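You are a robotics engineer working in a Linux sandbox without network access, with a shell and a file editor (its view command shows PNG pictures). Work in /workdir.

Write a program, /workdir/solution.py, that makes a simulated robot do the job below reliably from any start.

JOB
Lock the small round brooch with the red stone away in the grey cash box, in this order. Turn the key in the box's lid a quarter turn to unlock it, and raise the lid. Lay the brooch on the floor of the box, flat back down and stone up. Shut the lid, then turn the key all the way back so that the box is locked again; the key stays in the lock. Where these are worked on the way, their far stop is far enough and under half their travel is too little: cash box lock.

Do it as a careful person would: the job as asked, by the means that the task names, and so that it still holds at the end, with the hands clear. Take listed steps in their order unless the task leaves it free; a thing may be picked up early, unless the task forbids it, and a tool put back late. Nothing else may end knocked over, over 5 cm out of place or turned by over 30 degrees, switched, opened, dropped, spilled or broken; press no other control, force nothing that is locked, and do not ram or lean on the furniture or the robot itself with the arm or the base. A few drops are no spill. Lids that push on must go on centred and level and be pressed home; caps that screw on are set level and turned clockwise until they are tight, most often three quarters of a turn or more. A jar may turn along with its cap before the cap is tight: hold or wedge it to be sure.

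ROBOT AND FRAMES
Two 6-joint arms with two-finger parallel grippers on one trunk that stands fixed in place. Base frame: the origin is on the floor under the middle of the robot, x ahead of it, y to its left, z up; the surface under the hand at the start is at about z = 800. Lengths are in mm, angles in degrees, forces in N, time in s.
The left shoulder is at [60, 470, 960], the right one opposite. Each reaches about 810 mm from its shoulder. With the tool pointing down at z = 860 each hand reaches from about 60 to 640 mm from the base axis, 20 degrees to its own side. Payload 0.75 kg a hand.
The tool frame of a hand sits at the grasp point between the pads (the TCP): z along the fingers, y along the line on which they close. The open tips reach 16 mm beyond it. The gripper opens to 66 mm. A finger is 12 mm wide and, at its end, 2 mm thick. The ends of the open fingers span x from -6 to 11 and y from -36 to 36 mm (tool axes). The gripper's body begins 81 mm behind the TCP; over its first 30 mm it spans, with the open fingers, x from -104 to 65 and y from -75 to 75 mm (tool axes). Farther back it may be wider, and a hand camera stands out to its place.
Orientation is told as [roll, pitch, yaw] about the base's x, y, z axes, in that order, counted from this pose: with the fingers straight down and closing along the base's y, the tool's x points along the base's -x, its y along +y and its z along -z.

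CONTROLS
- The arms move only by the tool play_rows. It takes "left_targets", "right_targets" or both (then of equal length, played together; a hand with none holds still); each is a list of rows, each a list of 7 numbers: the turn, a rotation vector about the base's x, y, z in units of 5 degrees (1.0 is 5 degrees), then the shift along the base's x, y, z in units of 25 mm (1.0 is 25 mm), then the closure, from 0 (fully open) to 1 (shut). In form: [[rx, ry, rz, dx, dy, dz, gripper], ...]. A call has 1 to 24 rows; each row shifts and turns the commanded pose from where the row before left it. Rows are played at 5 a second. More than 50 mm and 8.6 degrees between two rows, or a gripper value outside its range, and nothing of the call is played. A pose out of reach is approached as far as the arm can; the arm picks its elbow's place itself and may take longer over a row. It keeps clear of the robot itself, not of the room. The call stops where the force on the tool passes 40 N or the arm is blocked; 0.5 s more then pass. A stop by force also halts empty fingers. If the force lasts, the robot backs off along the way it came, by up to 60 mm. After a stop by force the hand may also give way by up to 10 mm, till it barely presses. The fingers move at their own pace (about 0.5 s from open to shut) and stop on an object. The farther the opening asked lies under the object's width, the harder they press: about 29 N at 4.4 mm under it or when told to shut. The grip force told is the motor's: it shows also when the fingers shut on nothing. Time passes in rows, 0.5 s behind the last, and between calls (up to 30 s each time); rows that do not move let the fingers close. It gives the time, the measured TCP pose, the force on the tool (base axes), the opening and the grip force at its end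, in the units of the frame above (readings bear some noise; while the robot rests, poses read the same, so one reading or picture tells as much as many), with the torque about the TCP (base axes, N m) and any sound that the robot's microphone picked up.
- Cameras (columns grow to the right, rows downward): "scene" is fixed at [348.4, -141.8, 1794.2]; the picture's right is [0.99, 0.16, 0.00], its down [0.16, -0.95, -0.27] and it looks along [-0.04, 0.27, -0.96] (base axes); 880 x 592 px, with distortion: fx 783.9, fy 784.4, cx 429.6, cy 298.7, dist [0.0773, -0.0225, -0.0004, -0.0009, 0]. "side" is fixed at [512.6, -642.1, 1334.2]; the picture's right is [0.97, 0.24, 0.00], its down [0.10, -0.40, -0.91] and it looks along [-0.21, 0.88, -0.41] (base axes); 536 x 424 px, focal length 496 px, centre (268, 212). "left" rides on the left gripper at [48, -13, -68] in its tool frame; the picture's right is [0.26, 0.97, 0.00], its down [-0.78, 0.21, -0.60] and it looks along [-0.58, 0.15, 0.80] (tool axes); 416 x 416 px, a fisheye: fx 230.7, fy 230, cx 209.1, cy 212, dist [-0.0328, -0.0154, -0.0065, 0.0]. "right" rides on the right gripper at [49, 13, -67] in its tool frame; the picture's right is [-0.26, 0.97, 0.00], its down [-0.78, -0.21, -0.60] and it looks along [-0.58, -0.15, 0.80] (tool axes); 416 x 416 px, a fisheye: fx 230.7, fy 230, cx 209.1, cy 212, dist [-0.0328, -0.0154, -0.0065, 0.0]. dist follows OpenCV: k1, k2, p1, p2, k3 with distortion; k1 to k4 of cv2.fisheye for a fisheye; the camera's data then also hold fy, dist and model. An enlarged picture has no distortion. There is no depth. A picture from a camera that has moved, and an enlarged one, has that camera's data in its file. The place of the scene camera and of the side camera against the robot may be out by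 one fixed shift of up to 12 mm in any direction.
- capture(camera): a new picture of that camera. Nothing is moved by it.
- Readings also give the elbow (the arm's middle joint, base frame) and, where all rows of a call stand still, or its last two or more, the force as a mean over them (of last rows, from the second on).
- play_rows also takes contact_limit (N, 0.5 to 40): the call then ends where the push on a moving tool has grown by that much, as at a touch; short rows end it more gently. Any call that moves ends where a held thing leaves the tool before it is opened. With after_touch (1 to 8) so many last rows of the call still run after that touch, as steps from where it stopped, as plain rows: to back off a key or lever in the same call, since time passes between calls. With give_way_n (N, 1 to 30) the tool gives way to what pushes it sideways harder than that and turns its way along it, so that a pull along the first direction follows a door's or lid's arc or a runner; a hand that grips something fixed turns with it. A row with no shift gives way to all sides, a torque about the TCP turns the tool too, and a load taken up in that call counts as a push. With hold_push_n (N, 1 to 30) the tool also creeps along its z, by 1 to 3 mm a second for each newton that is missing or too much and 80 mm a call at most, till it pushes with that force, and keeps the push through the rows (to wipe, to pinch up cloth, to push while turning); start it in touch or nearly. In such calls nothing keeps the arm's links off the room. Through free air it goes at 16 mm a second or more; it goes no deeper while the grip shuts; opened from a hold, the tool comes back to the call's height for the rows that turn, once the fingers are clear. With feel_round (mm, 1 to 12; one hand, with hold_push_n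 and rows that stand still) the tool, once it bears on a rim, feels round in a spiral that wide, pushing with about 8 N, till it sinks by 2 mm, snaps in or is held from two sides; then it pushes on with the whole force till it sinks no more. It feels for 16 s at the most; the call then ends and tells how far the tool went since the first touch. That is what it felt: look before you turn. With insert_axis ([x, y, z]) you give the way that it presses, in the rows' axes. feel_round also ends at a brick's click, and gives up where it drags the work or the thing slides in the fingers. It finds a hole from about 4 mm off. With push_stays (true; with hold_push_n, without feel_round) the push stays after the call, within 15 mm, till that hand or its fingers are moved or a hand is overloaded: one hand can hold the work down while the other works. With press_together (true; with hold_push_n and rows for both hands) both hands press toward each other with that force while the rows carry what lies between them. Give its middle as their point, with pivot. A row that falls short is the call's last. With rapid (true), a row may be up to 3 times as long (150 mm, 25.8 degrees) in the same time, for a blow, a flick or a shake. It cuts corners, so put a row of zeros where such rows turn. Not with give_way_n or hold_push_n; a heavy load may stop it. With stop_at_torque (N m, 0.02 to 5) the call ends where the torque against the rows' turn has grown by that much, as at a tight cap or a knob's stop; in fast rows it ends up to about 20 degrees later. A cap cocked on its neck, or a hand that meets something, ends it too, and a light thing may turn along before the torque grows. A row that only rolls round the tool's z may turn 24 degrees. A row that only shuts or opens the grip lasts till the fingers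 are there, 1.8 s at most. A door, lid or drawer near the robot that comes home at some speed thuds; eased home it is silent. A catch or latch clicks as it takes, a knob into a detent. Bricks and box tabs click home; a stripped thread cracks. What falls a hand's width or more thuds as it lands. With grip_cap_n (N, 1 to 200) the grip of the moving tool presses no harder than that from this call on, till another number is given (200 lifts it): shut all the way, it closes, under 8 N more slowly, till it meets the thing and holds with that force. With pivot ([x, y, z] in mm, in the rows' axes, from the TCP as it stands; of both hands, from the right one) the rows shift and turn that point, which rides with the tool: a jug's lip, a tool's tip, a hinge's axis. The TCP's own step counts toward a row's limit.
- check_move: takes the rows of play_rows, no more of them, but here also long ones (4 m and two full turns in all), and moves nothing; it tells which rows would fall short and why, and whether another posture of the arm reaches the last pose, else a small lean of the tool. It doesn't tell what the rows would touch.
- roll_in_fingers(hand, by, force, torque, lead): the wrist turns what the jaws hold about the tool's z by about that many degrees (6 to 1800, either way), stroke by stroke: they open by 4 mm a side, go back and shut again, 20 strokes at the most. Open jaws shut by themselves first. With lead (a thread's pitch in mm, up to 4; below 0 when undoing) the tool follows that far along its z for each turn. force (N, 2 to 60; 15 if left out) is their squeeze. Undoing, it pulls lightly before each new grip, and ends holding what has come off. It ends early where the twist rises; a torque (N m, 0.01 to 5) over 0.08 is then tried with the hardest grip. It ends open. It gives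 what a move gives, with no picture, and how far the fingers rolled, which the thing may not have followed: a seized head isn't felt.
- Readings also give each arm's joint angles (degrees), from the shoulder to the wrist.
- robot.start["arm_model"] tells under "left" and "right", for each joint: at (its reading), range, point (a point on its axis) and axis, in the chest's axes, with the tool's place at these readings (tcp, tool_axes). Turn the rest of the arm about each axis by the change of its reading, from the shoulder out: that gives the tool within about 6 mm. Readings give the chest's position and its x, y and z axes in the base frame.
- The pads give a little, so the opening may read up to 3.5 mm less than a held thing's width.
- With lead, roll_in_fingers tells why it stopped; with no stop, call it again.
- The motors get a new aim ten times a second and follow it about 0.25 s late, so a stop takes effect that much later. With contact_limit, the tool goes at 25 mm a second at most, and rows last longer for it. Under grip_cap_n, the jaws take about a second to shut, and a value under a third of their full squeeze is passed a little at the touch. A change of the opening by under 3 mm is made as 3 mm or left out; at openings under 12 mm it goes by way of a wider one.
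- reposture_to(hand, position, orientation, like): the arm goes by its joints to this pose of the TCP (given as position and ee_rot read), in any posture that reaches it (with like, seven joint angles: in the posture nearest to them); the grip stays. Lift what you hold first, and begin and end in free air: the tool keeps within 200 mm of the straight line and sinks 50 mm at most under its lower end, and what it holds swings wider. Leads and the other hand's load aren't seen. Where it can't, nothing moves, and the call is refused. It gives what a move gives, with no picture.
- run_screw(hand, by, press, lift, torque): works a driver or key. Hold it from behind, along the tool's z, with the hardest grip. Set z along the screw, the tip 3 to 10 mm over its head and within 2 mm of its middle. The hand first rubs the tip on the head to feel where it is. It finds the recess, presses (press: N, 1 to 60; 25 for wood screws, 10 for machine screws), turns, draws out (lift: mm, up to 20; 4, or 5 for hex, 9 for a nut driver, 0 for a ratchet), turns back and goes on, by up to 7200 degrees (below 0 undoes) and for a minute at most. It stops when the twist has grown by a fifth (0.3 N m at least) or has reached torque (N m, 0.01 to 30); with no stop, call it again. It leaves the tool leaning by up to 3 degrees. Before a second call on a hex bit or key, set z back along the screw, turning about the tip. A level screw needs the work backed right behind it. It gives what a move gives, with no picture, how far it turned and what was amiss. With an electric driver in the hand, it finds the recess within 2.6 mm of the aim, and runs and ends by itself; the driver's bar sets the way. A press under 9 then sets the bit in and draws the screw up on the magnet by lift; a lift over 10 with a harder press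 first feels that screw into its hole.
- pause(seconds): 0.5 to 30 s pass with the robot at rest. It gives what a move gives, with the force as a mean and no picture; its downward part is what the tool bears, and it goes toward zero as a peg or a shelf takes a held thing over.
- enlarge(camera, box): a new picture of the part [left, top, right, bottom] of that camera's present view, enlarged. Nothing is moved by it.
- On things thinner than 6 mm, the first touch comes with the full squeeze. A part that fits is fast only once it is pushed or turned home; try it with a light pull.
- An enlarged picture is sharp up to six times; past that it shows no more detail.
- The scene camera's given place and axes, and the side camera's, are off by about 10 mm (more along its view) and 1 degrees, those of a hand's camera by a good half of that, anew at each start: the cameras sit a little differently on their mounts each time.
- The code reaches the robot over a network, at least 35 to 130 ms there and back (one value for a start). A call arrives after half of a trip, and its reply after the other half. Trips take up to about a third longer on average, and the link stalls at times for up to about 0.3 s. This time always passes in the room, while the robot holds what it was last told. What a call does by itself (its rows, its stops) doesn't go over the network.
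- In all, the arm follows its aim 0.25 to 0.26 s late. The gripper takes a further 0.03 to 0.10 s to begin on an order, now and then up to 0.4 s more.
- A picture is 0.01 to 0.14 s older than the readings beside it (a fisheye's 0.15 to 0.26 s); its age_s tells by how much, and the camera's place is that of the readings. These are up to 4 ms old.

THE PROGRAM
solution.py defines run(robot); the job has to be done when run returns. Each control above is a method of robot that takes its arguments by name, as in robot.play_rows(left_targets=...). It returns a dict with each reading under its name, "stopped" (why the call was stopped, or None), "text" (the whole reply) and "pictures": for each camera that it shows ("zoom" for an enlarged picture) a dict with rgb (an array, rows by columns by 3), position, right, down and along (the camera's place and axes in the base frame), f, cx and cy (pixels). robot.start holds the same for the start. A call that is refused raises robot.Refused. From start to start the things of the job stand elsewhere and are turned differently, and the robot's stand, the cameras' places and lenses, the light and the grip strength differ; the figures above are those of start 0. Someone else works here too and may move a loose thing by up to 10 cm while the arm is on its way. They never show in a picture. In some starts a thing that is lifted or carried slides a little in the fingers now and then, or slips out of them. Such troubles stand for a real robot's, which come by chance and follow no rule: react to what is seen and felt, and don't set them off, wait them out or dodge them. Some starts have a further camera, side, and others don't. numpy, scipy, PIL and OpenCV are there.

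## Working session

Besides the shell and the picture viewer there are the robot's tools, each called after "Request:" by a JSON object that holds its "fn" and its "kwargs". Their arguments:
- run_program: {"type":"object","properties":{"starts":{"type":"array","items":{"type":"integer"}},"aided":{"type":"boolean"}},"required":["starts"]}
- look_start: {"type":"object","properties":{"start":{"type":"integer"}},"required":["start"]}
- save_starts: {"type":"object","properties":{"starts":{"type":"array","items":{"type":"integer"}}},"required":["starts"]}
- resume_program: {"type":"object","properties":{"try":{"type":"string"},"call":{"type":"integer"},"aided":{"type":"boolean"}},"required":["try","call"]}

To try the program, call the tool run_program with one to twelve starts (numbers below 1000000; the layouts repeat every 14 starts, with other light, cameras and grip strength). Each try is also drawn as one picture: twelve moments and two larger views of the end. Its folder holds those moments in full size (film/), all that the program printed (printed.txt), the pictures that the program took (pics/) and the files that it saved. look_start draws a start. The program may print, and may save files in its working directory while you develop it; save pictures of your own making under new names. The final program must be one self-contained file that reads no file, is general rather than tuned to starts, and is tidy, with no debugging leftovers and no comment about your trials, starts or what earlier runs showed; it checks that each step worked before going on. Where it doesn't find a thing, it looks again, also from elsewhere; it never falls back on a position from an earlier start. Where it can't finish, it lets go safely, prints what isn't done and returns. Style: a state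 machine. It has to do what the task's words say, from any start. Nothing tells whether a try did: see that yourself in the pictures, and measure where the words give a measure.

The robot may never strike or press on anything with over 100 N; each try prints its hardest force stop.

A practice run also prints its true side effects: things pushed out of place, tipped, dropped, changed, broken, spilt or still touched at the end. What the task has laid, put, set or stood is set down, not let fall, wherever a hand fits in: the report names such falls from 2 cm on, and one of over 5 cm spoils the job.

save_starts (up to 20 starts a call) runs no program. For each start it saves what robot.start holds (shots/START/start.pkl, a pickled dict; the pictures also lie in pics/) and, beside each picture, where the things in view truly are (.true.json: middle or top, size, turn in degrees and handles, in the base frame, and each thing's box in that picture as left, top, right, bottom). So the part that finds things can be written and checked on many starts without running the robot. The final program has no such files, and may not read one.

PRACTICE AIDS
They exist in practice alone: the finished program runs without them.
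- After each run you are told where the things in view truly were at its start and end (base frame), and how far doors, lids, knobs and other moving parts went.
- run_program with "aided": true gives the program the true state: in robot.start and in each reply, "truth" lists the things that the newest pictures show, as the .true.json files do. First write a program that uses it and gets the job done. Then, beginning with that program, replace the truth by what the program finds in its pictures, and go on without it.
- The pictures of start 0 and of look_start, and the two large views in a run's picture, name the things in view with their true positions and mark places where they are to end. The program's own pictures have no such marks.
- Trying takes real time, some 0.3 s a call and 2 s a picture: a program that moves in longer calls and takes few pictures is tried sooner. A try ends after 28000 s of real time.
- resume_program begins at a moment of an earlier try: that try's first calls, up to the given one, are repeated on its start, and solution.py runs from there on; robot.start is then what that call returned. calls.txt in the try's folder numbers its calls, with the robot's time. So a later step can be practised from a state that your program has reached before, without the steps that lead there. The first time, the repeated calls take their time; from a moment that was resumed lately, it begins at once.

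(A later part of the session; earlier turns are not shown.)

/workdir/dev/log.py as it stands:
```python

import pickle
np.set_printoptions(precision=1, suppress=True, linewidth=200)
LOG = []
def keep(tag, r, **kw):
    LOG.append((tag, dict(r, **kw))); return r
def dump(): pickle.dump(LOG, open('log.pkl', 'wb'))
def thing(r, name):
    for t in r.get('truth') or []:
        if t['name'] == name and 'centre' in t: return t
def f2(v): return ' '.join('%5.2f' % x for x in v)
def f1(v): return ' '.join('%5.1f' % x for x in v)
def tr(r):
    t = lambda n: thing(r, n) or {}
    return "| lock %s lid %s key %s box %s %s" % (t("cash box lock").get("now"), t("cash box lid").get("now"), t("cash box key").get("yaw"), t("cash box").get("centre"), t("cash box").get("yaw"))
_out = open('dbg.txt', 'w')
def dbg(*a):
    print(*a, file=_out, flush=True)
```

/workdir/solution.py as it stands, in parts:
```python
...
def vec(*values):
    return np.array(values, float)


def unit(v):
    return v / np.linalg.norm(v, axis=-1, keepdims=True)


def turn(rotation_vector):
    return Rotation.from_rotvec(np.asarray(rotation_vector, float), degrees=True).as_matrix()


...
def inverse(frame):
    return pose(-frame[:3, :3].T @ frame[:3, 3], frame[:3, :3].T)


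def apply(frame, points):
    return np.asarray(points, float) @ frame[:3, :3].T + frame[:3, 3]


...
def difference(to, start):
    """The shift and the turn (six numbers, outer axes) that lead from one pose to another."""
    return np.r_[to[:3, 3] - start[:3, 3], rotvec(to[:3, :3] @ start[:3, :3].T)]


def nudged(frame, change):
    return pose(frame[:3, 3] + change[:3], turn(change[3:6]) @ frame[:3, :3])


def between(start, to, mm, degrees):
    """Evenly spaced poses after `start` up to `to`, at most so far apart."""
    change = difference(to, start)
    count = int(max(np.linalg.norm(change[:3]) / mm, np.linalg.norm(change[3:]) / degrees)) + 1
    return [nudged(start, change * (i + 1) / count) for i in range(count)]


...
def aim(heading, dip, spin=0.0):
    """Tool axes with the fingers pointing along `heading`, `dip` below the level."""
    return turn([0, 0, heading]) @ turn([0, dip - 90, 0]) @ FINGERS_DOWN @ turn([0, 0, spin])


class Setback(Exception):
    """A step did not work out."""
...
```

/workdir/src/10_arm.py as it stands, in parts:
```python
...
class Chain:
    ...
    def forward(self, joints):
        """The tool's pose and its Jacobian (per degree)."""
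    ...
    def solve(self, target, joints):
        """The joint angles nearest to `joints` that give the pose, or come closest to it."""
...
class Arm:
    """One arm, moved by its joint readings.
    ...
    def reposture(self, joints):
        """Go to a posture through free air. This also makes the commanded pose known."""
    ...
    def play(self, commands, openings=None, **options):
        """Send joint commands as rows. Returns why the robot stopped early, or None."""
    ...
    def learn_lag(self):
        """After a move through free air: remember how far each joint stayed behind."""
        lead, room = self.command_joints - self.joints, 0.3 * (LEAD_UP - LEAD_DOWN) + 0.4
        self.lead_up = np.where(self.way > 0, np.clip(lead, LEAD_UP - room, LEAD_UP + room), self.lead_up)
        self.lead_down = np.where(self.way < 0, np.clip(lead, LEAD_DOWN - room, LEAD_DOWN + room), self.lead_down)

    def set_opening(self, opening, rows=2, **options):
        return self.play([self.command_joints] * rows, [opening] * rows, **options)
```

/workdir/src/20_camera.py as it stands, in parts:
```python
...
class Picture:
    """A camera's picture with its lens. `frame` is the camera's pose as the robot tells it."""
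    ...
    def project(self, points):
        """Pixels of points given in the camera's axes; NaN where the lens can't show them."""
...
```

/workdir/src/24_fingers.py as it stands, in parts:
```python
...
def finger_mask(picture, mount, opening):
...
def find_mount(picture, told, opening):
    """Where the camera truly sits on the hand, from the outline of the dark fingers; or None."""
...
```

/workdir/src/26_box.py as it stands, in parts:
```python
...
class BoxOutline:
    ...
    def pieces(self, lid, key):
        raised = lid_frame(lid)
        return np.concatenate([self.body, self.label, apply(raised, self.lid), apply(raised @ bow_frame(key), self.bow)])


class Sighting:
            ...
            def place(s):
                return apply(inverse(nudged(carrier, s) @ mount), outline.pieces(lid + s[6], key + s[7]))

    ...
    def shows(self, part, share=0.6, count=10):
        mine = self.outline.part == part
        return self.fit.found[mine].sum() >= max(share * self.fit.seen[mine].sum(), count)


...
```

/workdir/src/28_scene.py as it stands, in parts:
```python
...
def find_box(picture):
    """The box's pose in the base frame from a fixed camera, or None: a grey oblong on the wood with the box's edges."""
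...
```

```bash
cd /workdir && cat > src/30_hand.py <<'E'


# ---------------------------------------------------------------- the hand at the box

# What lies between the readings and the hand's true pose in the box frame.
JOINT_ERROR, TOOL_ERROR, BOX_ERROR, LOCAL_ERROR = (slice(i, i + 6) for i in range(0, 24, 6))
LOCAL_SPREAD = vec(1.3, 1.3, 1.3, 0.45, 0.45, 0.45)
ERROR_SPREAD = np.r_[1, 1, 1, 2.2, 2.2, 2.2, 1, 1, 1.5, 0.5, 0.5, 0.5, 18, 18, 6, 0.1, 0.1, 1.2, LOCAL_SPREAD]
BOX_DRIFT = vec(0.3, 0.3, 0.05, 0, 0, 0.08)
FIT_NOISE = vec(0.3, 0.3, 0.3, 0.1, 0.1, 0.1)


class Hand:
    """An arm with its camera, moved in the box frame.

    The readings are off the true pose, so a Kalman filter learns their errors from each sight of the box.
    """

    def __init__(self, arm, box, mount):
        self.arm, self.box, self.mount, self.sign = arm, box, mount, arm.sign
        self.error, self.doubt = np.zeros(24), np.diag(ERROR_SPREAD ** 2)

    def pose_at(self, joints, error):
        tool = self.arm.chain.forward(joints + error[JOINT_ERROR])[0] @ nudged(np.eye(4), error[TOOL_ERROR])
        return nudged(inverse(nudged(self.box, error[BOX_ERROR])) @ tool, error[LOCAL_ERROR])

    @property
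    def pose(self):
        return self.pose_at(self.arm.joints, self.error)

    @property
    def box_pose(self):
        return nudged(self.box, self.error[BOX_ERROR])

    def postures(self, poses):
        """The joint readings that go with poses in the box frame, each near the one before."""
        offsets, result = self.error[JOINT_ERROR], [self.arm.joints]
        for target in poses:
            tool = self.box_pose @ nudged(target, -self.error[LOCAL_ERROR]) @ inverse(nudged(np.eye(4), self.error[TOOL_ERROR]))
            result.append(self.arm.chain.solve(tool, result[-1] + offsets) - offsets)
        return result[1:]

    def outward(self, place):
        """The level direction from the shoulder to a place."""
        return unit((place - apply(inverse(self.box_pose), self.arm.chain.shoulder)) * [1, 1, 0])

    def least_lean(self, poses_for, lean=0):
        """The least lean from `lean` on at which the poses `poses_for(lean)` leave the elbow well bent."""
        while lean < 60 and min(joints[2] for joints in self.postures(poses_for(lean))) < EASY_ELBOW:
            lean += 1
        return lean

    def follow(self, poses, openings=None, **options):
        stopped = self.arm.follow(self.postures(poses), openings, **options)
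        if stopped:
            raise Setback(f"the arm was stopped: {stopped}")

    def move(self, *targets, step=25, opening=None, **options):
        """Go through free air by way of some poses."""
        poses = [self.pose]
        for target in targets:
            poses += between(poses[-1], target, step, 7)
        self.follow(poses[1:] + poses[-1:], opening and [opening] * len(poses), **options)
        self.arm.learn_lag()

    def trim(self, target, across=0.5, along=2.0):
        """Close the last gap to a pose; sideways with the wrist alone, which has the least friction."""
        for _ in range(8):
            miss = difference(target, self.pose)
            local = target[:3, :3].T @ miss[:3]
            if abs(local[2]) > along or np.linalg.norm(miss[3:]) > 2.5 or np.linalg.norm(local) > 5:
                self.move(target, step=5)
            elif np.linalg.norm(local[:2]) > across:
                self.bend_wrist(local[:2], target[:3, 2] @ miss[3:])
                self.arm.learn_lag()
            else:
                break

    def bend_wrist(self, shift, spin, rows=1):
        """Shift the TCP along the tool's x and y and turn it about its z, with the last three joints."""
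        tool, jacobian = self.arm.chain.forward(self.arm.joints)
        slopes = np.vstack([tool[:3, :2].T @ jacobian[:3, 3:], tool[:3, 2] @ jacobian[3:, 3:]])
        change = np.r_[0, 0, 0, np.linalg.solve(slopes.T @ slopes + 1e-3 * np.eye(3), slopes.T @ np.r_[shift, spin])]
        stopped = self.arm.follow([self.arm.joints + change * min(i / rows, 1) for i in range(1, rows + 2)])
        if stopped:
            raise Setback(f"the arm was stopped: {stopped}")

    def picture(self):
        """A new picture of the hand's camera, with the mask of the fingers in it."""
        picture = Picture(self.arm.robot.capture(camera=self.arm.side)["pictures"][self.arm.side])
        return picture, finger_mask(picture, self.mount, self.arm.opening)

    def unsettle_box(self, drift):
        self.doubt[BOX_ERROR, BOX_ERROR] += np.diag((drift * BOX_DRIFT) ** 2)

    def look(self, lid, key, lid_spread=0.01, key_spread=5.0, view=None):
        """Sight the box, expecting these angles of lid and key, and learn from it. None if it doesn't fit."""
        picture, hidden = view or self.picture()
        travel = np.linalg.norm(self.arm.joints - getattr(self, "looked_from", self.arm.joints))
        self.looked_from, kept = self.arm.joints, np.r_[np.ones(18), np.full(6, np.exp(-travel / 50))]
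        self.error *= kept
        self.doubt = self.doubt * np.outer(kept, kept) + np.diag((1 - kept ** 2) * ERROR_SPREAD ** 2)
        self.unsettle_box(1)
        expected = self.pose
        slopes = np.array([difference(self.pose_at(self.arm.joints, self.error + 0.1 * step), expected)
                           for step in np.eye(24)]).T / 0.1
        doubt = slopes @ self.doubt @ slopes.T
        spread = np.r_[np.hypot(np.sqrt(np.diag(doubt)), 1.5 * LOCAL_SPREAD), lid_spread, key_spread]
        for tries in (8, 50):
            seen = sight_box(picture, self.mount, (expected, lid, key), spread, hidden, tries)
            if seen.share > 0.8:
                break
        if seen.share < 0.7 or seen.fit.found.sum() < 50:
            return None
        noise = np.linalg.inv(seen.fit.certainty + np.diag(np.r_[np.full(6, 1e-3), spread[6:] ** -2]))[:6, :6]
        gain = self.doubt @ slopes.T @ np.linalg.inv(doubt + noise + np.diag(FIT_NOISE ** 2))
        self.error += gain @ seen.fit.state[:6]
        self.doubt -= gain @ slopes @ self.doubt
        return seen
E
sed -i 's/^STRAIGHTEST_ELBOW = 29.5 .*/&\nEASY_ELBOW = 38.0           # from here on, friction no longer reads as a large force/' src/10_arm.py
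cat >> dev/log.py <<'E'
def show(P,S,M,mask=None,k=1.5,gamma=.8):
    im=cv2.resize((255*(P.rgb/255)**gamma).astype(np.uint8),None,fx=k,fy=k,interpolation=cv2.INTER_CUBIC)
    px=P.project(apply(inverse(S.pose@M),S.outline.pieces(S.lid,S.key)[:,0]))
    for pts,col in ((px[S.fit.found],(0,255,0)),(px[S.fit.seen&~S.fit.found],(255,0,0))):
        for p in pts:
            if np.isfinite(p).all(): cv2.circle(im,(int(((p[0]+.5)*k-.5)*16),int(((p[1]+.5)*k-.5)*16)),12,col,-1,cv2.LINE_AA,4)
    return im
_sight_box = sight_box; _last = {}; _n = [0]
def sight_box(picture, mount, *a, **k):
    S = _sight_box(picture, mount, *a, **k); _last.update(S=S, P=picture, M=mount); return S
_look = Hand.look
def look(self, *a, **k):
    before = self.pose; r = _look(self, *a, **k); S = _last['S']; _n[0] += 1
    cv2.imwrite('look%03d.jpg' % _n[0], show(_last['P'], S, _last['M'])[..., ::-1])
    dbg('  look%03d' % _n[0], 'ok ' if r else 'BAD', S.fit.found.sum(), '%.2f' % S.share, 'at', f1(self.pose[:3, 3]), 'innov', f1(difference(S.pose, before)), 'lid %.1f key %.1f%s' % (S.lid, S.key, '' if S.shows('bow') else '?'), tr(self.arm.reply))
    return r
Hand.look = look
_note = Arm.note
def note(self, reply):
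    _note(self, reply)
    odd = [reply.get('stopped'), reply.get('heard')] + [k for k in reply if 'reach' in k]
    if any(odd): dbg('  !!', reply['clock'], odd, 'F', f1(self.force))
Arm.note = note
E
python3 - <<'E'
s=open('/workdir/dev/log.py').read()
s=s.replace('''    return "| lock %s lid %s key %s box %s %s" % (t("cash box lock").get("now"), t("cash box lid").get("now"), t("cash box key").get("yaw"), t("cash box").get("centre"), t("cash box").get("yaw"))''','''    if not r.get('truth'): return ''
    return "| lock %s lid %s box %s %s" % (t("cash box lock").get("now"), t("cash box lid").get("now"), t("cash box").get("centre", [0])[:2], t("cash box").get("yaw"))''')
open('/workdir/dev/log.py','w').write(s)
E
cat > dev/pre.py <<'E'
def begin(robot):
    arms = {s: Arm(robot, s) for s in ('left', 'right')}
    for A in arms.values():
        A.reposture(A.chain.solve(pose([340, A.sign * 400, 1080], aim(0, 90)), A.joints))
    box = find_box(Picture(robot.capture(camera='scene')['pictures']['scene']))
    A = arms['left' if box[1, 3] > 0 else 'right']; H = Hand(A, box, None)
    out = H.outward(BOW)
    H.move(pose(BOW + [0, 0, 85] - 30 * out, turn(np.cross(out, [0, 0, 1]) * 25) @ aim(45, 90)), opening=44, step=35)
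    P = Picture(robot.capture(camera=A.side)['pictures'][A.side]); H.mount = find_mount(P, inverse(A.read) @ P.frame, A.opening)
    H.look(0, 0)
    return H
def key_pose(H, lean, key, above):
    out = H.outward(BOW); R = turn(np.cross(out, [0, 0, 1]) * lean) @ aim(90 - key, 90)
    return pose(BOW + [0, 0, above] - R[:, 2] * 9, R)
E
cat > dev/e9.py <<'E'
def run(robot):
    H = begin(robot); A = H.arm
    lean = H.least_lean(lambda l: [key_pose(H, l, 45, 0)]); dbg('lean', lean)
    for k0, k1 in ((0, 90), (90, 0)):
        way = np.sign(k1 - k0)
        H.move(key_pose(H, lean + 4, k0, 32), opening=40); H.look(0, k0)
        T = key_pose(H, lean, k0, 0); H.move(T, step=10); H.look(0, k0); H.trim(T); H.look(0, k0); H.trim(T)
        A.set_opening(6.5 + 0.2 * max(lean - 6, 0)); dbg('q', f1(A.joints), 'clock', A.reply['clock'])
        tot = 0
        for d in [0, 10, 20, 30, 20, 10] + [3] * 12:
            if d: H.bend_wrist([0, 0], way * d, rows=1 + d // 7)
            tot += d; T = H.pose
            dbg(tot, 'bow in tool', f1(apply(inverse(T), BOW)), 'open', A.opening, 'sq', A.squeeze, 'tq %.2f' % (A.torque @ A.read[:3, 2]), 'lead', f2(A.command_joints - A.joints), tr(A.reply))
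            if A.squeeze > 9: break
        H.look(0, k1)
        H.bend_wrist([0, 0], -way * 8); A.set_opening(40)
        H.move(key_pose(H, lean + 4, k1, 32)); H.look(0, k1)
E
cat > dev/mk.sh <<'E'
#!/bin/sh
cd /workdir; cat src/[0-4]*.py dev/log.py dev/pre.py dev/$1.py > solution.py; python3 -c "import ast;ast.parse(open('solution.py').read())"
E
chmod +x dev/mk.sh; dev/mk.sh e9
```

```text
(no output)
```

Request:
{"fn": "run_program", "kwargs": {"starts": [4,10], "aided": true}}

```text
start 4: the program crashed; ended at 36 s after 32 calls; force stops 0; side effects: cash key was pushed out of place; cash key is still touched; picture: runs/012_start4/film.png
truly, at the start (base frame, mm): cash box lock middle [445.0, -140.0, 877.0], turned to 0.0 degrees (shut 0.0, open 90.0); cash box lid middle [498.0, -140.0, 878.0], turned to -0.0 degrees (shut 0.0, open 100.0); brooch middle [337.0, -248.0, 806.0], turned -143.0 degrees; cash box key middle [445.0, -140.0, 901.0], turned 90.0 degrees; stuffed envelope middle [400.0, -410.0, 812.0], turned -90.0 degrees; stuffed envelope middle [400.0, -410.0, 804.0], turned -90.0 degrees; stored box middle [680.0, 240.0, 950.0], turned 90.0 degrees; cash box middle [500.0, -140.0, 830.0], turned -90.0 degrees
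truly, at the end (base frame, mm): cash box lock middle [445.0, -139.0, 877.0], turned to 90.0 degrees (shut 0.0, open 90.0); cash box lid middle [498.0, -139.0, 878.0], turned to -0.0 degrees (shut 0.0, open 100.0); brooch middle [337.0, -248.0, 806.0], turned -143.0 degrees; cash box key middle [445.0, -139.0, 901.0], turned 0.0 degrees; cash box middle [500.0, -139.0, 830.0], turned -90.0 degrees; moisture meter middle [419.0, 92.0, 812.0], turned -70.0 degrees; moisture meter switch middle [400.0, 133.0, 833.0], slid to 0.0 (shut 0.0, open 22.0); stuffed envelope middle [400.0, -410.0, 812.0], turned -90.0 degrees; stuffed envelope middle [400.0, -410.0, 804.0], turned -90.0 degrees; stored box middle [680.0, 240.0, 950.0], turned 90.0 degrees; duster middle [697.0, -448.0, 801.0], its own corners [[792.0, -535.0, 801.0], [785.0, -358.0, 801.0], [608.0, -363.0, 801.0], [614.0, -540.0, 801.0]], 100% lying open; stored box middle [680.0, 240.0, 850.0], turned -90.0 degrees
truly, parts that move: cash box lock turns from 0 (shut) to 90 (open) degrees: 0 at the start, 0 to 90 on the way, 90 at the end; cash box lid turns from 0 (shut) to 100 (open) degrees: -0 at the start, -0 to -0 on the way, -0 at the end; moisture meter switch slides from 0 (shut) to 22 (open) mm: 0 at the start, 0 to 0 on the way, 0 at the end
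Traceback (most recent call last):
  File "solution.py", line 738, in run
    H.bend_wrist([0, 0], -way * 8); A.set_opening(40)
    ~~~~~~~~~~~~^^^^^^^^^^^^^^^^^^
  File "solution.py", line 633, in bend_wrist
    raise Setback(f"the arm was stopped: {stopped}")
<run_path>.Setback: the arm was stopped: stopped in row 3 (right hand): the held thing left the tool; the commanded pose is now the measured one

start 10: the program crashed; ended at 42 s after 35 calls; force stops 0; side effects: cash key was pushed out of place; cash key is still touched; picture: runs/012_start10/film.png
truly, at the start (base frame, mm): cash box lock middle [491.0, 20.0, 877.0], turned to 0.0 degrees (shut 0.0, open 90.0); cash box lid middle [544.0, 20.0, 878.0], turned to -0.0 degrees (shut 0.0, open 100.0); brooch middle [331.0, -62.0, 806.0], turned 84.0 degrees; cash box key middle [491.0, 20.0, 901.0], turned 90.0 degrees; moisture meter switch middle [446.0, 293.0, 833.0], slid to 0.0 (shut 0.0, open 22.0); stuffed envelope middle [446.0, -250.0, 812.0], turned -90.0 degrees; stuffed envelope middle [446.0, -250.0, 804.0], turned -90.0 degrees; moisture meter middle [465.0, 252.0, 812.0], turned -70.0 degrees; cash box middle [546.0, 20.0, 830.0], turned -90.0 degrees
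truly, at the end (base frame, mm): cash box lock middle [492.0, 19.0, 879.0], turned to 90.0 degrees (shut 0.0, open 90.0); cash box lid middle [545.0, 19.0, 879.0], turned to 0.5 degrees (shut 0.0, open 100.0); brooch middle [331.0, -62.0, 806.0], turned 84.0 degrees; cash box key middle [492.0, 19.0, 902.0], turned 0.0 degrees; cash box middle [547.0, 19.0, 830.0], turned -90.0 degrees; moisture meter middle [465.0, 252.0, 812.0], turned -70.0 degrees; stuffed envelope middle [446.0, -250.0, 812.0], turned -90.0 degrees; stuffed envelope middle [446.0, -250.0, 804.0], turned -90.0 degrees; duster middle [697.0, -398.0, 801.0], its own corners [[792.0, -485.0, 801.0], [785.0, -308.0, 801.0], [608.0, -313.0, 801.0], [615.0, -490.0, 801.0]], 100% lying open; stored box middle [726.0, 400.0, 950.0], turned 90.0 degrees
truly, parts that move: cash box lock turns from 0 (shut) to 90 (open) degrees: 0 at the start, 0 to 90 on the way, 90 at the end; cash box lid turns from 0 (shut) to 100 (open) degrees: -0 at the start, -0 to 0.9 on the way, 0.5 at the end; moisture meter switch slides from 0 (shut) to 22 (open) mm: 0 at the start, 0 to 0 on the way, 0 at the end
Traceback (most recent call last):
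  File "solution.py", line 738, in run
    H.bend_wrist([0, 0], -way * 8); A.set_opening(40)
    ~~~~~~~~~~~~^^^^^^^^^^^^^^^^^^
  File "solution.py", line 633, in bend_wrist
    raise Setback(f"the arm was stopped: {stopped}")
<run_path>.Setback: the arm was stopped: stopped in row 3 (left hand): the held thing left the tool; the commanded pose is now the measured one
```

```bash
cd /workdir && cat runs/012*/dbg.txt
```

```text
  look001 ok  266 0.95 at -61.8  37.0 195.4 innov  14.1  14.6   3.3  -0.6   0.1   1.0 lid -0.0 key -0.6 | lock 0.0 lid -0.0 box [546.0, 20.0] -90.0
lean 15
  look002 ok  160 0.86 at -57.5   0.5 145.3 innov  -0.6  -0.1  -0.4   0.2   0.1   0.0 lid 0.0 key 0.3? | lock 0.0 lid -0.0 box [546.0, 20.0] -90.0
  look003 ok  142 0.91 at -56.1   1.6 115.1 innov   0.1   0.1  -0.5   0.1  -0.1  -0.0 lid 0.0 key 0.1 | lock 0.0 lid -0.0 box [546.0, 20.0] -90.0
  look004 ok  131 0.85 at -56.5   1.1 112.8 innov  -0.2  -0.1  -0.1   0.1  -0.0   0.0 lid 0.0 key -0.4? | lock 0.0 lid -0.0 box [546.0, 20.0] -90.0
q  46.3  50.7  39.3  -0.2  75.0 135.3 clock 22.0
0 bow in tool  -0.6  -0.6   7.5 open 7.9 sq 0.0 tq 0.06 lead  0.10 -3.16  0.31  0.07 -0.61 -0.02 | lock 0.0 lid -0.0 box [546.0, 20.0] -90.0
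10 bow in tool  -0.8   0.0   9.0 open 8.2 sq 0.7 tq -0.05 lead  0.11 -2.98  0.23  0.11 -0.55 -0.17 | lock 0.0 lid -0.0 box [546.0, 20.0] -90.0
30 bow in tool  -1.2   0.2   9.2 open 8.7 sq 2.0 tq -0.06 lead  0.09 -2.71 -0.27  0.03 -0.16 -0.48 | lock 19.4 lid -0.0 box [546.0, 20.0] -90.0
60 bow in tool  -2.4   0.7   9.7 open 9.2 sq 3.0 tq -0.11 lead -0.01 -2.33 -0.97 -0.04  0.27 -0.59 | lock 46.5 lid 0.0 box [546.0, 20.0] -90.0
80 bow in tool  -1.9   1.7  11.1 open 9.0 sq 3.7 tq -0.09 lead -0.00 -2.32 -0.69 -0.06 -0.05 -0.25 | lock 64.9 lid 0.3 box [546.0, 20.0] -90.0
90 bow in tool  -1.1   2.0  12.8 open 8.8 sq 2.6 tq -0.06 lead  0.02 -2.40 -0.20 -0.04 -0.60 -0.24 | lock 74.0 lid 0.6 box [546.0, 20.0] -90.0
93 bow in tool  -0.9   2.1  13.1 open 9.0 sq 3.0 tq -0.09 lead  0.00 -2.41 -0.13  0.04 -0.64 -0.47 | lock 76.2 lid 0.6 box [546.0, 20.0] -90.0
96 bow in tool  -0.4   2.1  13.9 open 8.8 sq 2.8 tq -0.10 lead -0.00 -2.35 -0.09  0.12 -0.67 -0.46 | lock 79.0 lid 0.9 box [546.0, 20.0] -90.0
99 bow in tool  -0.5   2.0  13.6 open 8.8 sq 2.9 tq -0.12 lead  0.03 -2.28 -0.28  0.01 -0.54 -0.50 | lock 81.2 lid 0.8 box [547.0, 20.0] -90.0
102 bow in tool  -0.7   2.1  13.2 open 8.8 sq 2.8 tq -0.11 lead -0.02 -2.33 -0.27  0.09 -0.58 -0.64 | lock 83.6 lid 0.4 box [547.0, 20.0] -90.0
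105 bow in tool  -0.5   2.1  13.2 open 8.8 sq 2.8 tq -0.09 lead  0.04 -2.33 -0.26 -0.03 -0.57 -0.20 | lock 86.1 lid 0.5 box [547.0, 20.0] -90.0
108 bow in tool  -0.2   2.1  13.5 open 8.8 sq 2.5 tq -0.11 lead  0.03 -2.21 -0.45  0.01 -0.41 -0.30 | lock 88.8 lid 0.5 box [547.0, 20.0] -90.0
111 bow in tool  -0.0   2.1  13.6 open 9.2 sq 2.9 tq -0.10 lead  0.01 -2.34 -0.16  0.07 -0.64 -0.43 | lock 90.0 lid 0.5 box [547.0, 20.0] -90.0
114 bow in tool   0.4   2.3  13.9 open 9.3 sq 7.9 tq -0.16 lead -0.01 -2.30 -0.18  0.11 -0.57 -0.52 | lock 90.0 lid 0.8 box [547.0, 20.0] -90.0
117 bow in tool   0.1   2.4  13.7 open 9.6 sq 8.6 tq -0.21 lead  0.01 -2.20 -0.43  0.01 -0.41 -0.96 | lock 90.0 lid 0.5 box [547.0, 20.0] -90.0
120 bow in tool   0.2   2.5  13.7 open 10.0 sq 9.3 tq -0.20 lead -0.02 -2.24 -0.35  0.06 -0.47 -0.85 | lock 90.0 lid 0.6 box [547.0, 19.0] -90.0
  look005 ok  229 0.91 at -60.3   1.2 117.9 innov  -1.8   0.9  -1.7  -0.3  -0.6  -0.2 lid 0.0 key 90.0 | lock 90.0 lid 0.6 box [547.0, 19.0] -90.0
  !! 42.4 ['stopped in row 3 (left hand): the held thing left the tool; the commanded pose is now the measured one', None] F  10.3 -12.2   3.6
  look001 ok  326 0.96 at -82.8 -23.3 192.3 innov  -5.2  -4.6  -0.7  -2.3   0.8   1.2 lid 0.0 key 1.7 | lock 0.0 lid -0.0 box [500.0, -140.0] -90.0
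lean 0
  look002 ok  145 0.90 at -54.9  -2.5 145.0 innov  -0.0  -0.5  -0.8  -0.5  -0.0  -0.4 lid 0.0 key -0.7 | lock 0.0 lid -0.0 box [500.0, -140.0] -90.0
  look003 ok  123 0.84 at -55.1   1.0 116.1 innov   0.3  -0.2   1.2  -0.0  -0.1   0.1 lid -0.0 key -2.4 | lock 0.0 lid -0.0 box [500.0, -140.0] -90.0
  look004 ok  124 0.85 at -55.1  -0.1 115.5 innov  -0.1  -0.2  -0.8  -0.2   0.0   0.1 lid 0.0 key -1.4 | lock 0.0 lid -0.0 box [500.0, -140.0] -90.0
q  40.7  32.1  71.2   1.1  74.6 -48.7 clock 18.8
0 bow in tool   1.0   0.8   9.3 open 5.9 sq 0.0 tq 0.01 lead  0.06 -0.75 -0.13  0.14  0.00  0.04 | lock -0.0 lid -0.0 box [500.0, -140.0] -90.0
10 bow in tool   1.0   0.1   9.1 open 6.2 sq 0.8 tq -0.04 lead  0.08 -0.76 -0.15  0.01 -0.09  0.08 | lock 0.0 lid -0.0 box [500.0, -140.0] -90.0
30 bow in tool   0.9   0.4   9.1 open 6.5 sq 1.7 tq -0.05 lead  0.11 -0.72 -0.22  0.13  0.03  0.11 | lock 17.4 lid -0.0 box [500.0, -140.0] -90.0
60 bow in tool   1.3   0.4   8.8 open 6.5 sq 2.2 tq 0.01 lead  0.19 -0.71 -0.29  0.07  0.14  0.21 | lock 47.2 lid -0.0 box [500.0, -140.0] -90.0
80 bow in tool   1.3   0.4   8.7 open 6.5 sq 2.7 tq -0.11 lead  0.18 -0.74 -0.25  0.18  0.02  0.36 | lock 67.1 lid -0.0 box [500.0, -140.0] -90.0
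90 bow in tool   1.7   0.5   8.5 open 6.5 sq 1.5 tq -0.08 lead  0.26 -0.75 -0.27  0.13  0.04  0.49 | lock 77.0 lid -0.0 box [500.0, -140.0] -90.0
93 bow in tool   1.7   0.6   8.4 open 6.5 sq 2.0 tq -0.09 lead  0.26 -0.76 -0.28  0.15  0.03  0.61 | lock 79.6 lid -0.0 box [500.0, -140.0] -90.0
96 bow in tool   1.7   0.6   8.3 open 6.5 sq 2.4 tq -0.07 lead  0.26 -0.77 -0.29  0.17  0.03  0.61 | lock 82.2 lid -0.0 box [500.0, -140.0] -90.0
99 bow in tool   1.8   0.5   8.2 open 6.5 sq 2.2 tq -0.05 lead  0.25 -0.78 -0.28  0.20  0.02  0.40 | lock 85.0 lid -0.0 box [500.0, -140.0] -90.0
102 bow in tool   1.8   0.4   8.2 open 6.5 sq 2.2 tq -0.08 lead  0.24 -0.79 -0.26  0.22 -0.00  0.50 | lock 87.7 lid -0.0 box [500.0, -140.0] -90.0
105 bow in tool   1.9   0.4   8.2 open 6.8 sq 2.1 tq -0.04 lead  0.24 -0.78 -0.27  0.24 -0.00  0.41 | lock 90.0 lid -0.0 box [500.0, -140.0] -90.0
108 bow in tool   2.0   0.4   8.2 open 7.3 sq 4.2 tq -0.08 lead  0.29 -0.83 -0.19  0.15 -0.10  0.68 | lock 90.0 lid -0.0 box [500.0, -140.0] -90.0
111 bow in tool   2.1   0.4   8.2 open 7.8 sq 5.6 tq -0.13 lead  0.28 -0.80 -0.24  0.24 -0.04  0.88 | lock 90.0 lid -0.0 box [500.0, -140.0] -90.0
114 bow in tool   2.1   0.2   8.3 open 7.6 sq 25.5 tq -0.30 lead  0.27 -0.82 -0.20  0.22 -0.08  1.01 | lock 90.0 lid -0.0 box [500.0, -140.0] -90.0
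  look005 ok  143 0.91 at -53.3  -0.8 113.7 innov  -0.2   0.1  -0.7   0.2  -0.3   0.1 lid 0.0 key 90.1? | lock 90.0 lid -0.0 box [500.0, -140.0] -90.0
  !! 36.4 ['stopped in row 3 (right hand): the held thing left the tool; the commanded pose is now the measured one', None] F  -3.2  -3.2  -2.0
```

```bash
cd /workdir && cat > dev/e10.py <<'E'
def run(robot):
    H = begin(robot); A = H.arm
    lean = H.least_lean(lambda l: [key_pose(H, l, 45, 40)]); dbg('lean', lean)
    H.move(key_pose(H, lean, 0, 40), opening=40); dbg(f1(A.joints))
    def watch(tag):
        dbg(tag, 't0  ', f2(A.command_joints - A.joints))
        for t in (0.5, 1, 4):
            A.note(robot.pause(seconds=t)); dbg(tag, '+%.1f' % t, f2(A.command_joints - A.joints))
    watch('arrive')
    unitstep = vec(.08, .4, .2, .1, .12, .15); q0 = A.joints; c0 = A.command_joints
    for d in [-1] * 9 + [1] * 10:
        A.play([A.command_joints + d * unitstep] * 2); dbg('c', f2(A.command_joints - c0), ' q', f2(A.joints - q0), ' lead', f2(A.command_joints - A.joints))
    watch('end')
    A.play([A.command_joints - 15 * unitstep * i / 4 for i in (1, 2, 3, 4, 4)]); watch('back')
E
dev/mk.sh e10
```

```text
(no output)
```

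Request:
{"fn": "run_program", "kwargs": {"starts": [10], "aided": true}}

```text
start 10: the program ran to its end; ended at 55 s after 36 calls; force stops 0; side effects: none; picture: runs/013_start10/film.png
truly, at the start (base frame, mm): cash box lock middle [491.0, 20.0, 877.0], turned to 0.0 degrees (shut 0.0, open 90.0); cash box lid middle [544.0, 20.0, 878.0], turned to -0.0 degrees (shut 0.0, open 100.0); brooch middle [331.0, -62.0, 806.0], turned 84.0 degrees; cash box key middle [491.0, 20.0, 901.0], turned 90.0 degrees; moisture meter switch middle [446.0, 293.0, 833.0], slid to 0.0 (shut 0.0, open 22.0); stuffed envelope middle [446.0, -250.0, 812.0], turned -90.0 degrees; stuffed envelope middle [446.0, -250.0, 804.0], turned -90.0 degrees; moisture meter middle [465.0, 252.0, 812.0], turned -70.0 degrees; cash box middle [546.0, 20.0, 830.0], turned -90.0 degrees
truly, at the end (base frame, mm): cash box lock middle [491.0, 20.0, 877.0], turned to 0.0 degrees (shut 0.0, open 90.0); cash box lid middle [544.0, 20.0, 878.0], turned to -0.0 degrees (shut 0.0, open 100.0); brooch middle [331.0, -62.0, 806.0], turned 84.0 degrees; cash box key middle [491.0, 20.0, 901.0], turned 90.0 degrees; cash box middle [546.0, 20.0, 830.0], turned -90.0 degrees; moisture meter middle [465.0, 252.0, 812.0], turned -70.0 degrees; stuffed envelope middle [446.0, -250.0, 812.0], turned -90.0 degrees; stuffed envelope middle [446.0, -250.0, 804.0], turned -90.0 degrees; stored box middle [726.0, 400.0, 950.0], turned 90.0 degrees; duster middle [697.0, -398.0, 801.0], its own corners [[792.0, -485.0, 801.0], [785.0, -308.0, 801.0], [608.0, -313.0, 801.0], [615.0, -490.0, 801.0]], 100% lying open
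truly, parts that move: cash box lock turns from 0 (shut) to 90 (open) degrees: 0 at the start, 0 to 0 on the way, 0 at the end; cash box lid turns from 0 (shut) to 100 (open) degrees: -0 at the start, -0 to -0 on the way, -0 at the end; moisture meter switch slides from 0 (shut) to 22 (open) mm: 0 at the start, 0 to 0 on the way, 0 at the end
```

```bash
cd /workdir && cat runs/013*/dbg.txt
```

```text
  look001 ok  266 0.95 at -60.7  36.4 195.9 innov  14.4  14.5   3.6  -0.6   0.2   1.0 lid -0.0 key -0.7 | lock 0.0 lid -0.0 box [546.0, 20.0] -90.0
lean 18
 46.4  46.9  39.5  -0.3  76.0 135.2
arrive t0    0.12 -0.23 -1.01  0.18  0.31  0.17
arrive +0.5  0.11 -0.25 -0.96  0.19  0.29  0.16
arrive +1.0  0.09 -0.28 -0.93  0.19  0.28  0.14
arrive +4.0  0.06 -0.50 -0.62  0.17  0.19  0.21
c -0.08 -0.40 -0.20 -0.10 -0.12 -0.15  q  0.02  0.09 -0.42 -0.01  0.05  0.07  lead -0.04 -0.99 -0.40  0.08  0.02 -0.01
c -0.16 -0.80 -0.40 -0.20 -0.24 -0.30  q -0.05  0.21 -1.36  0.01  0.60  0.04  lead -0.06 -1.50  0.34 -0.03 -0.65 -0.13
c -0.24 -1.20 -0.60 -0.30 -0.36 -0.45  q -0.05  0.15 -1.22 -0.11  0.09  0.01  lead -0.13 -1.84 -0.00 -0.02 -0.26 -0.26
c -0.32 -1.60 -0.80 -0.40 -0.48 -0.60  q -0.16  0.14 -2.24 -0.09  0.56 -0.01  lead -0.10 -2.24  0.82 -0.14 -0.85 -0.39
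c -0.40 -2.00 -1.00 -0.50 -0.60 -0.75  q -0.22  0.04 -1.78 -0.26 -0.01 -0.51  lead -0.13 -2.53  0.16 -0.07 -0.40 -0.03
c -0.48 -2.40 -1.20 -0.60 -0.72 -0.90  q -0.20  0.06 -2.01 -0.34  0.12 -0.48  lead -0.22 -2.96  0.19 -0.09 -0.65 -0.21
c -0.56 -2.80 -1.40 -0.70 -0.84 -1.05  q -0.29 -0.00 -2.12 -0.42 -0.13 -0.60  lead -0.21 -3.29  0.10 -0.11 -0.52 -0.25
c -0.64 -3.20 -1.60 -0.80 -0.96 -1.20  q -0.38 -0.72 -2.12 -0.50 -0.61 -0.76  lead -0.20 -2.98 -0.11 -0.13 -0.16 -0.23
c -0.72 -3.60 -1.80 -0.90 -1.08 -1.35  q -0.46 -0.55 -3.14 -0.69  0.03 -0.80  lead -0.20 -3.54  0.72 -0.04 -0.93 -0.34
c -0.64 -3.20 -1.60 -0.80 -0.96 -1.20  q -0.46 -0.95 -2.06 -0.62 -0.70 -0.78  lead -0.12 -2.74 -0.16 -0.01 -0.07 -0.21
c -0.56 -2.80 -1.40 -0.70 -0.84 -1.05  q -0.50 -1.12 -1.23 -0.60 -0.96 -0.90  lead -0.00 -2.18 -0.79  0.07  0.31  0.06
c -0.48 -2.40 -1.20 -0.60 -0.72 -0.90  q -0.47 -1.03 -1.38 -0.43 -0.81 -0.79  lead  0.05 -1.86 -0.44  0.00  0.28  0.10
c -0.40 -2.00 -1.00 -0.50 -0.60 -0.75  q -0.47 -1.05 -1.81 -0.39  0.12 -0.79  lead  0.13 -1.45  0.19  0.06 -0.53  0.25
c -0.32 -1.60 -0.80 -0.40 -0.48 -0.60  q -0.41 -1.02 -1.69 -0.41  0.11 -0.76  lead  0.15 -1.08  0.27  0.18 -0.40  0.37
c -0.24 -1.20 -0.60 -0.30 -0.36 -0.45  q -0.41 -1.05 -0.37 -0.05 -0.61 -0.67  lead  0.22 -0.65 -0.85 -0.08  0.44  0.42
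c -0.16 -0.80 -0.40 -0.20 -0.24 -0.30  q -0.34 -0.90 -0.36 -0.06 -0.28 -0.08  lead  0.23 -0.40 -0.66  0.03  0.23 -0.01
c -0.08 -0.40 -0.20 -0.10 -0.12 -0.15  q -0.25 -0.76 -0.11 -0.00 -0.25  0.13  lead  0.23 -0.14 -0.71  0.08  0.32 -0.07
c  0.00  0.00  0.00 -0.00  0.00  0.00  q -0.08 -0.20  0.21 -0.00 -0.22  0.26  lead  0.13 -0.29 -0.83  0.17  0.41 -0.05
c  0.08  0.40  0.20  0.10  0.12  0.15  q -0.06 -0.11  0.37  0.04 -0.26  0.34  lead  0.19  0.01 -0.80  0.23  0.57  0.02
end t0    0.19  0.01 -0.80  0.23  0.57  0.02
end +0.5  0.20 -0.15 -0.74  0.08  0.54  0.06
end +1.0  0.19 -0.21 -0.92  0.08  0.64  0.07
end +4.0  0.15 -0.39 -0.65  0.09  0.41  0.05
back t0   -0.08 -3.38  0.25 -0.08 -0.91 -0.23
back +0.5 -0.04 -3.27  0.36 -0.14 -0.85 -0.15
back +1.0 -0.05 -3.39  0.79 -0.06 -1.09 -0.17
back +4.0 -0.06 -3.08  0.59  0.01 -0.84 -0.26
```

```bash
cd /workdir && cat > dev/e10.py <<'E'
def run(robot):
    H = begin(robot); A = H.arm
    dbg(A.chain.range.T)
    for lean in (14, 16, 18, 20, 22, 24, 27, 30):
        H.move(key_pose(H, lean, 0, 45), key_pose(H, lean, 0, 25), opening=40, step=10); dbg('lean', lean, f1(A.joints))
        L = [A.command_joints - A.joints]; P = [A.read[:3, 3]]
        for i in range(6):
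            A.play([A.command_joints + vec(0, 0, 0, 0, 0, -7) * k for k in (1, 2, 2)]); L.append(A.command_joints - A.joints); P.append(A.read[:3, 3])
        L = np.array(L); P = np.array(P) - P[0]
        dbg('  sh', f2(L[:, 1]), '| el', f2(L[:, 2]), '| wr', f2(L[:, 4])); dbg('  x', f1(P[:, 0]), '| y', f1(P[:, 1]), '| z', f1(P[:, 2]), 'F', f1(A.force))
E
dev/mk.sh e10
```

```text
(no output)
```

Request:
{"fn": "run_program", "kwargs": {"starts": [10], "aided": true}}

```text
start 10: the program ran to its end; ended at 98 s after 62 calls; force stops 0; side effects: none; picture: runs/014_start10/film.png
truly, at the start (base frame, mm): cash box lock middle [491.0, 20.0, 877.0], turned to 0.0 degrees (shut 0.0, open 90.0); cash box lid middle [544.0, 20.0, 878.0], turned to -0.0 degrees (shut 0.0, open 100.0); brooch middle [331.0, -62.0, 806.0], turned 84.0 degrees; cash box key middle [491.0, 20.0, 901.0], turned 90.0 degrees; moisture meter switch middle [446.0, 293.0, 833.0], slid to 0.0 (shut 0.0, open 22.0); stuffed envelope middle [446.0, -250.0, 812.0], turned -90.0 degrees; stuffed envelope middle [446.0, -250.0, 804.0], turned -90.0 degrees; moisture meter middle [465.0, 252.0, 812.0], turned -70.0 degrees; cash box middle [546.0, 20.0, 830.0], turned -90.0 degrees
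truly, at the end (base frame, mm): cash box lock middle [491.0, 20.0, 877.0], turned to -0.0 degrees (shut 0.0, open 90.0); cash box lid middle [544.0, 20.0, 878.0], turned to -0.0 degrees (shut 0.0, open 100.0); brooch middle [331.0, -62.0, 806.0], turned 84.0 degrees; cash box key middle [491.0, 20.0, 901.0], turned 90.0 degrees; cash box middle [546.0, 20.0, 830.0], turned -90.0 degrees; moisture meter middle [465.0, 252.0, 812.0], turned -70.0 degrees; stuffed envelope middle [446.0, -250.0, 812.0], turned -90.0 degrees; stuffed envelope middle [446.0, -250.0, 804.0], turned -90.0 degrees; stored box middle [726.0, 400.0, 950.0], turned 90.0 degrees; duster middle [697.0, -398.0, 801.0], its own corners [[792.0, -485.0, 801.0], [785.0, -308.0, 801.0], [608.0, -313.0, 801.0], [615.0, -490.0, 801.0]], 100% lying open
truly, parts that move: cash box lock turns from 0 (shut) to 90 (open) degrees: 0 at the start, 0 to 0 on the way, -0 at the end; cash box lid turns from 0 (shut) to 100 (open) degrees: -0 at the start, -0 to -0 on the way, -0 at the end; moisture meter switch slides from 0 (shut) to 22 (open) mm: 0 at the start, 0 to 0 on the way, 0 at the end
```

```bash
cd /workdir && cat runs/014*/dbg.txt
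```

```text
  look001 ok  264 0.94 at -61.5  37.4 195.6 innov  14.1  14.8   3.4  -0.6   0.2   1.0 lid -0.0 key -0.3 | lock 0.0 lid -0.0 box [546.0, 20.0] -90.0
[[-175. -104.    2. -175. -105. -175.]
 [ 175.   70.  178.  175.  126.  175.]]
lean 14  46.6  54.1  29.6  -0.1  84.1 135.6
  sh -3.14 -2.99 -2.38 -2.38 -2.44 -2.34 -2.50 | el -0.11 -0.04 -0.89 -0.48 -0.59 -0.38 -0.24 | wr -0.68 -0.40  0.33 -0.09  0.07 -0.15 -0.22
  x   0.0   0.9   1.0   0.9   1.1   0.6   0.6 | y   0.0  -0.9  -1.4  -1.2  -1.3  -1.7  -1.8 | z   0.0   2.3   4.3   6.5   5.3   7.5   6.5 F   3.7  -3.6  -3.1
lean 16  46.2  48.9  37.7  -0.4  76.9 135.2
  sh -2.42 -2.27 -2.26 -2.21 -2.12 -2.30 -2.20 | el -1.29 -1.52 -0.78 -0.92 -1.03 -0.52 -0.87 | wr  0.42  0.61 -0.03  0.15  0.21 -0.15  0.06
  x   0.0  -0.3  -0.6  -0.5  -0.6  -0.6  -0.9 | y   0.0  -0.3  -0.8  -1.0  -1.0  -1.4  -1.3 | z   0.0   0.4   4.5   4.4   4.8   5.6   4.7 F   8.2  -8.3  -0.8
lean 18  46.0  47.0  42.2  -0.3  73.6 135.4
  sh -2.62 -2.47 -2.32 -2.17 -2.28 -2.18 -2.15 | el -0.71 -1.01 -1.31 -1.44 -1.12 -1.07 -0.95 | wr -0.11  0.28  0.52  0.54  0.10  0.22  0.12
  x   0.0   0.4   0.2  -0.1  -0.2   0.4   0.4 | y   0.0  -0.2  -0.3  -0.2   0.3   0.0  -0.1 | z   0.0   0.2   0.2   1.0   1.4   2.9   3.9 F  15.4 -15.0   1.0
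lean 20  46.4  44.3  47.2  -0.4  68.4 135.3
  sh -2.43 -2.37 -2.33 -2.27 -2.19 -2.24 -2.23 | el -0.90 -0.96 -1.01 -0.98 -1.46 -1.19 -0.92 | wr  0.16  0.25  0.36  0.18  0.60  0.16  0.17
  x   0.0  -0.7   0.2  -0.4  -0.4  -1.2  -0.1 | y   0.0  -0.9  -0.3  -0.3   0.0  -0.1  -0.4 | z   0.0   0.4   0.6   1.3  -0.4   0.3   2.2 F   5.2  -5.5  -3.3
lean 22  46.4  42.3  52.2  -0.2  64.0 135.4
  sh -0.04 -0.15 -0.03 -0.10 -0.15 -0.15 -0.15 | el -1.69 -1.25 -1.55 -1.42 -1.42 -1.41 -1.43 | wr  0.63  0.21  0.53  0.35  0.50  0.43  0.48
  x   0.0  -0.1   0.6   0.3   0.7   0.7   1.0 | y   0.0  -0.4   0.2   0.1  -0.2   0.0   0.1 | z   0.0   1.1   0.9   0.8   0.4   0.5   0.4 F   5.0  -5.3   4.4
lean 24  46.3  40.5  55.3   0.1  60.7 135.0
  sh  0.07 -0.22 -0.20 -0.20 -0.16 -0.27 -0.26 | el -0.96 -0.99 -1.10 -1.12 -1.23 -1.27 -1.31 | wr  0.16  0.16  0.16  0.14  0.25  0.31  0.46
  x   0.0   0.3  -0.4  -0.7  -0.3  -0.2  -0.1 | y   0.0   0.6   0.5   0.3   0.7   0.8   0.4 | z   0.0  -3.4  -3.9  -4.0  -4.1  -5.5  -5.4 F   3.2  -2.3   4.6
lean 27  46.6  38.3  60.4  -0.8  54.8 136.2
  sh -0.03 -0.13 -0.18 -0.25 -0.23 -0.25 -0.25 | el -0.81 -1.11 -1.09 -1.07 -1.17 -1.26 -1.32 | wr  0.01  0.35  0.31  0.05  0.34  0.45  0.49
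  x   0.0  -0.1  -0.5  -0.7  -0.4  -0.1  -0.1 | y   0.0   0.1  -0.2   0.6   0.1   0.4   0.5 | z   0.0  -2.6  -3.0  -4.0  -4.0  -4.6  -4.9 F  -0.4   1.6   1.6
lean 30  46.3  36.0  65.4  -0.1  48.9 135.2
  sh  0.13 -0.21 -0.18 -0.21 -0.25 -0.28 -0.28 | el -1.16 -1.11 -1.22 -1.20 -1.17 -1.15 -1.35 | wr  0.25  0.08  0.32  0.11  0.23  0.19  0.51
  x   0.0  -0.4   0.0  -0.4   0.2   0.2   0.3 | y   0.0   0.2   0.1   0.5   0.4   0.4   0.3 | z   0.0  -3.6  -3.6  -4.1  -4.1  -4.3  -5.2 F  -3.6   4.4   0.2
```

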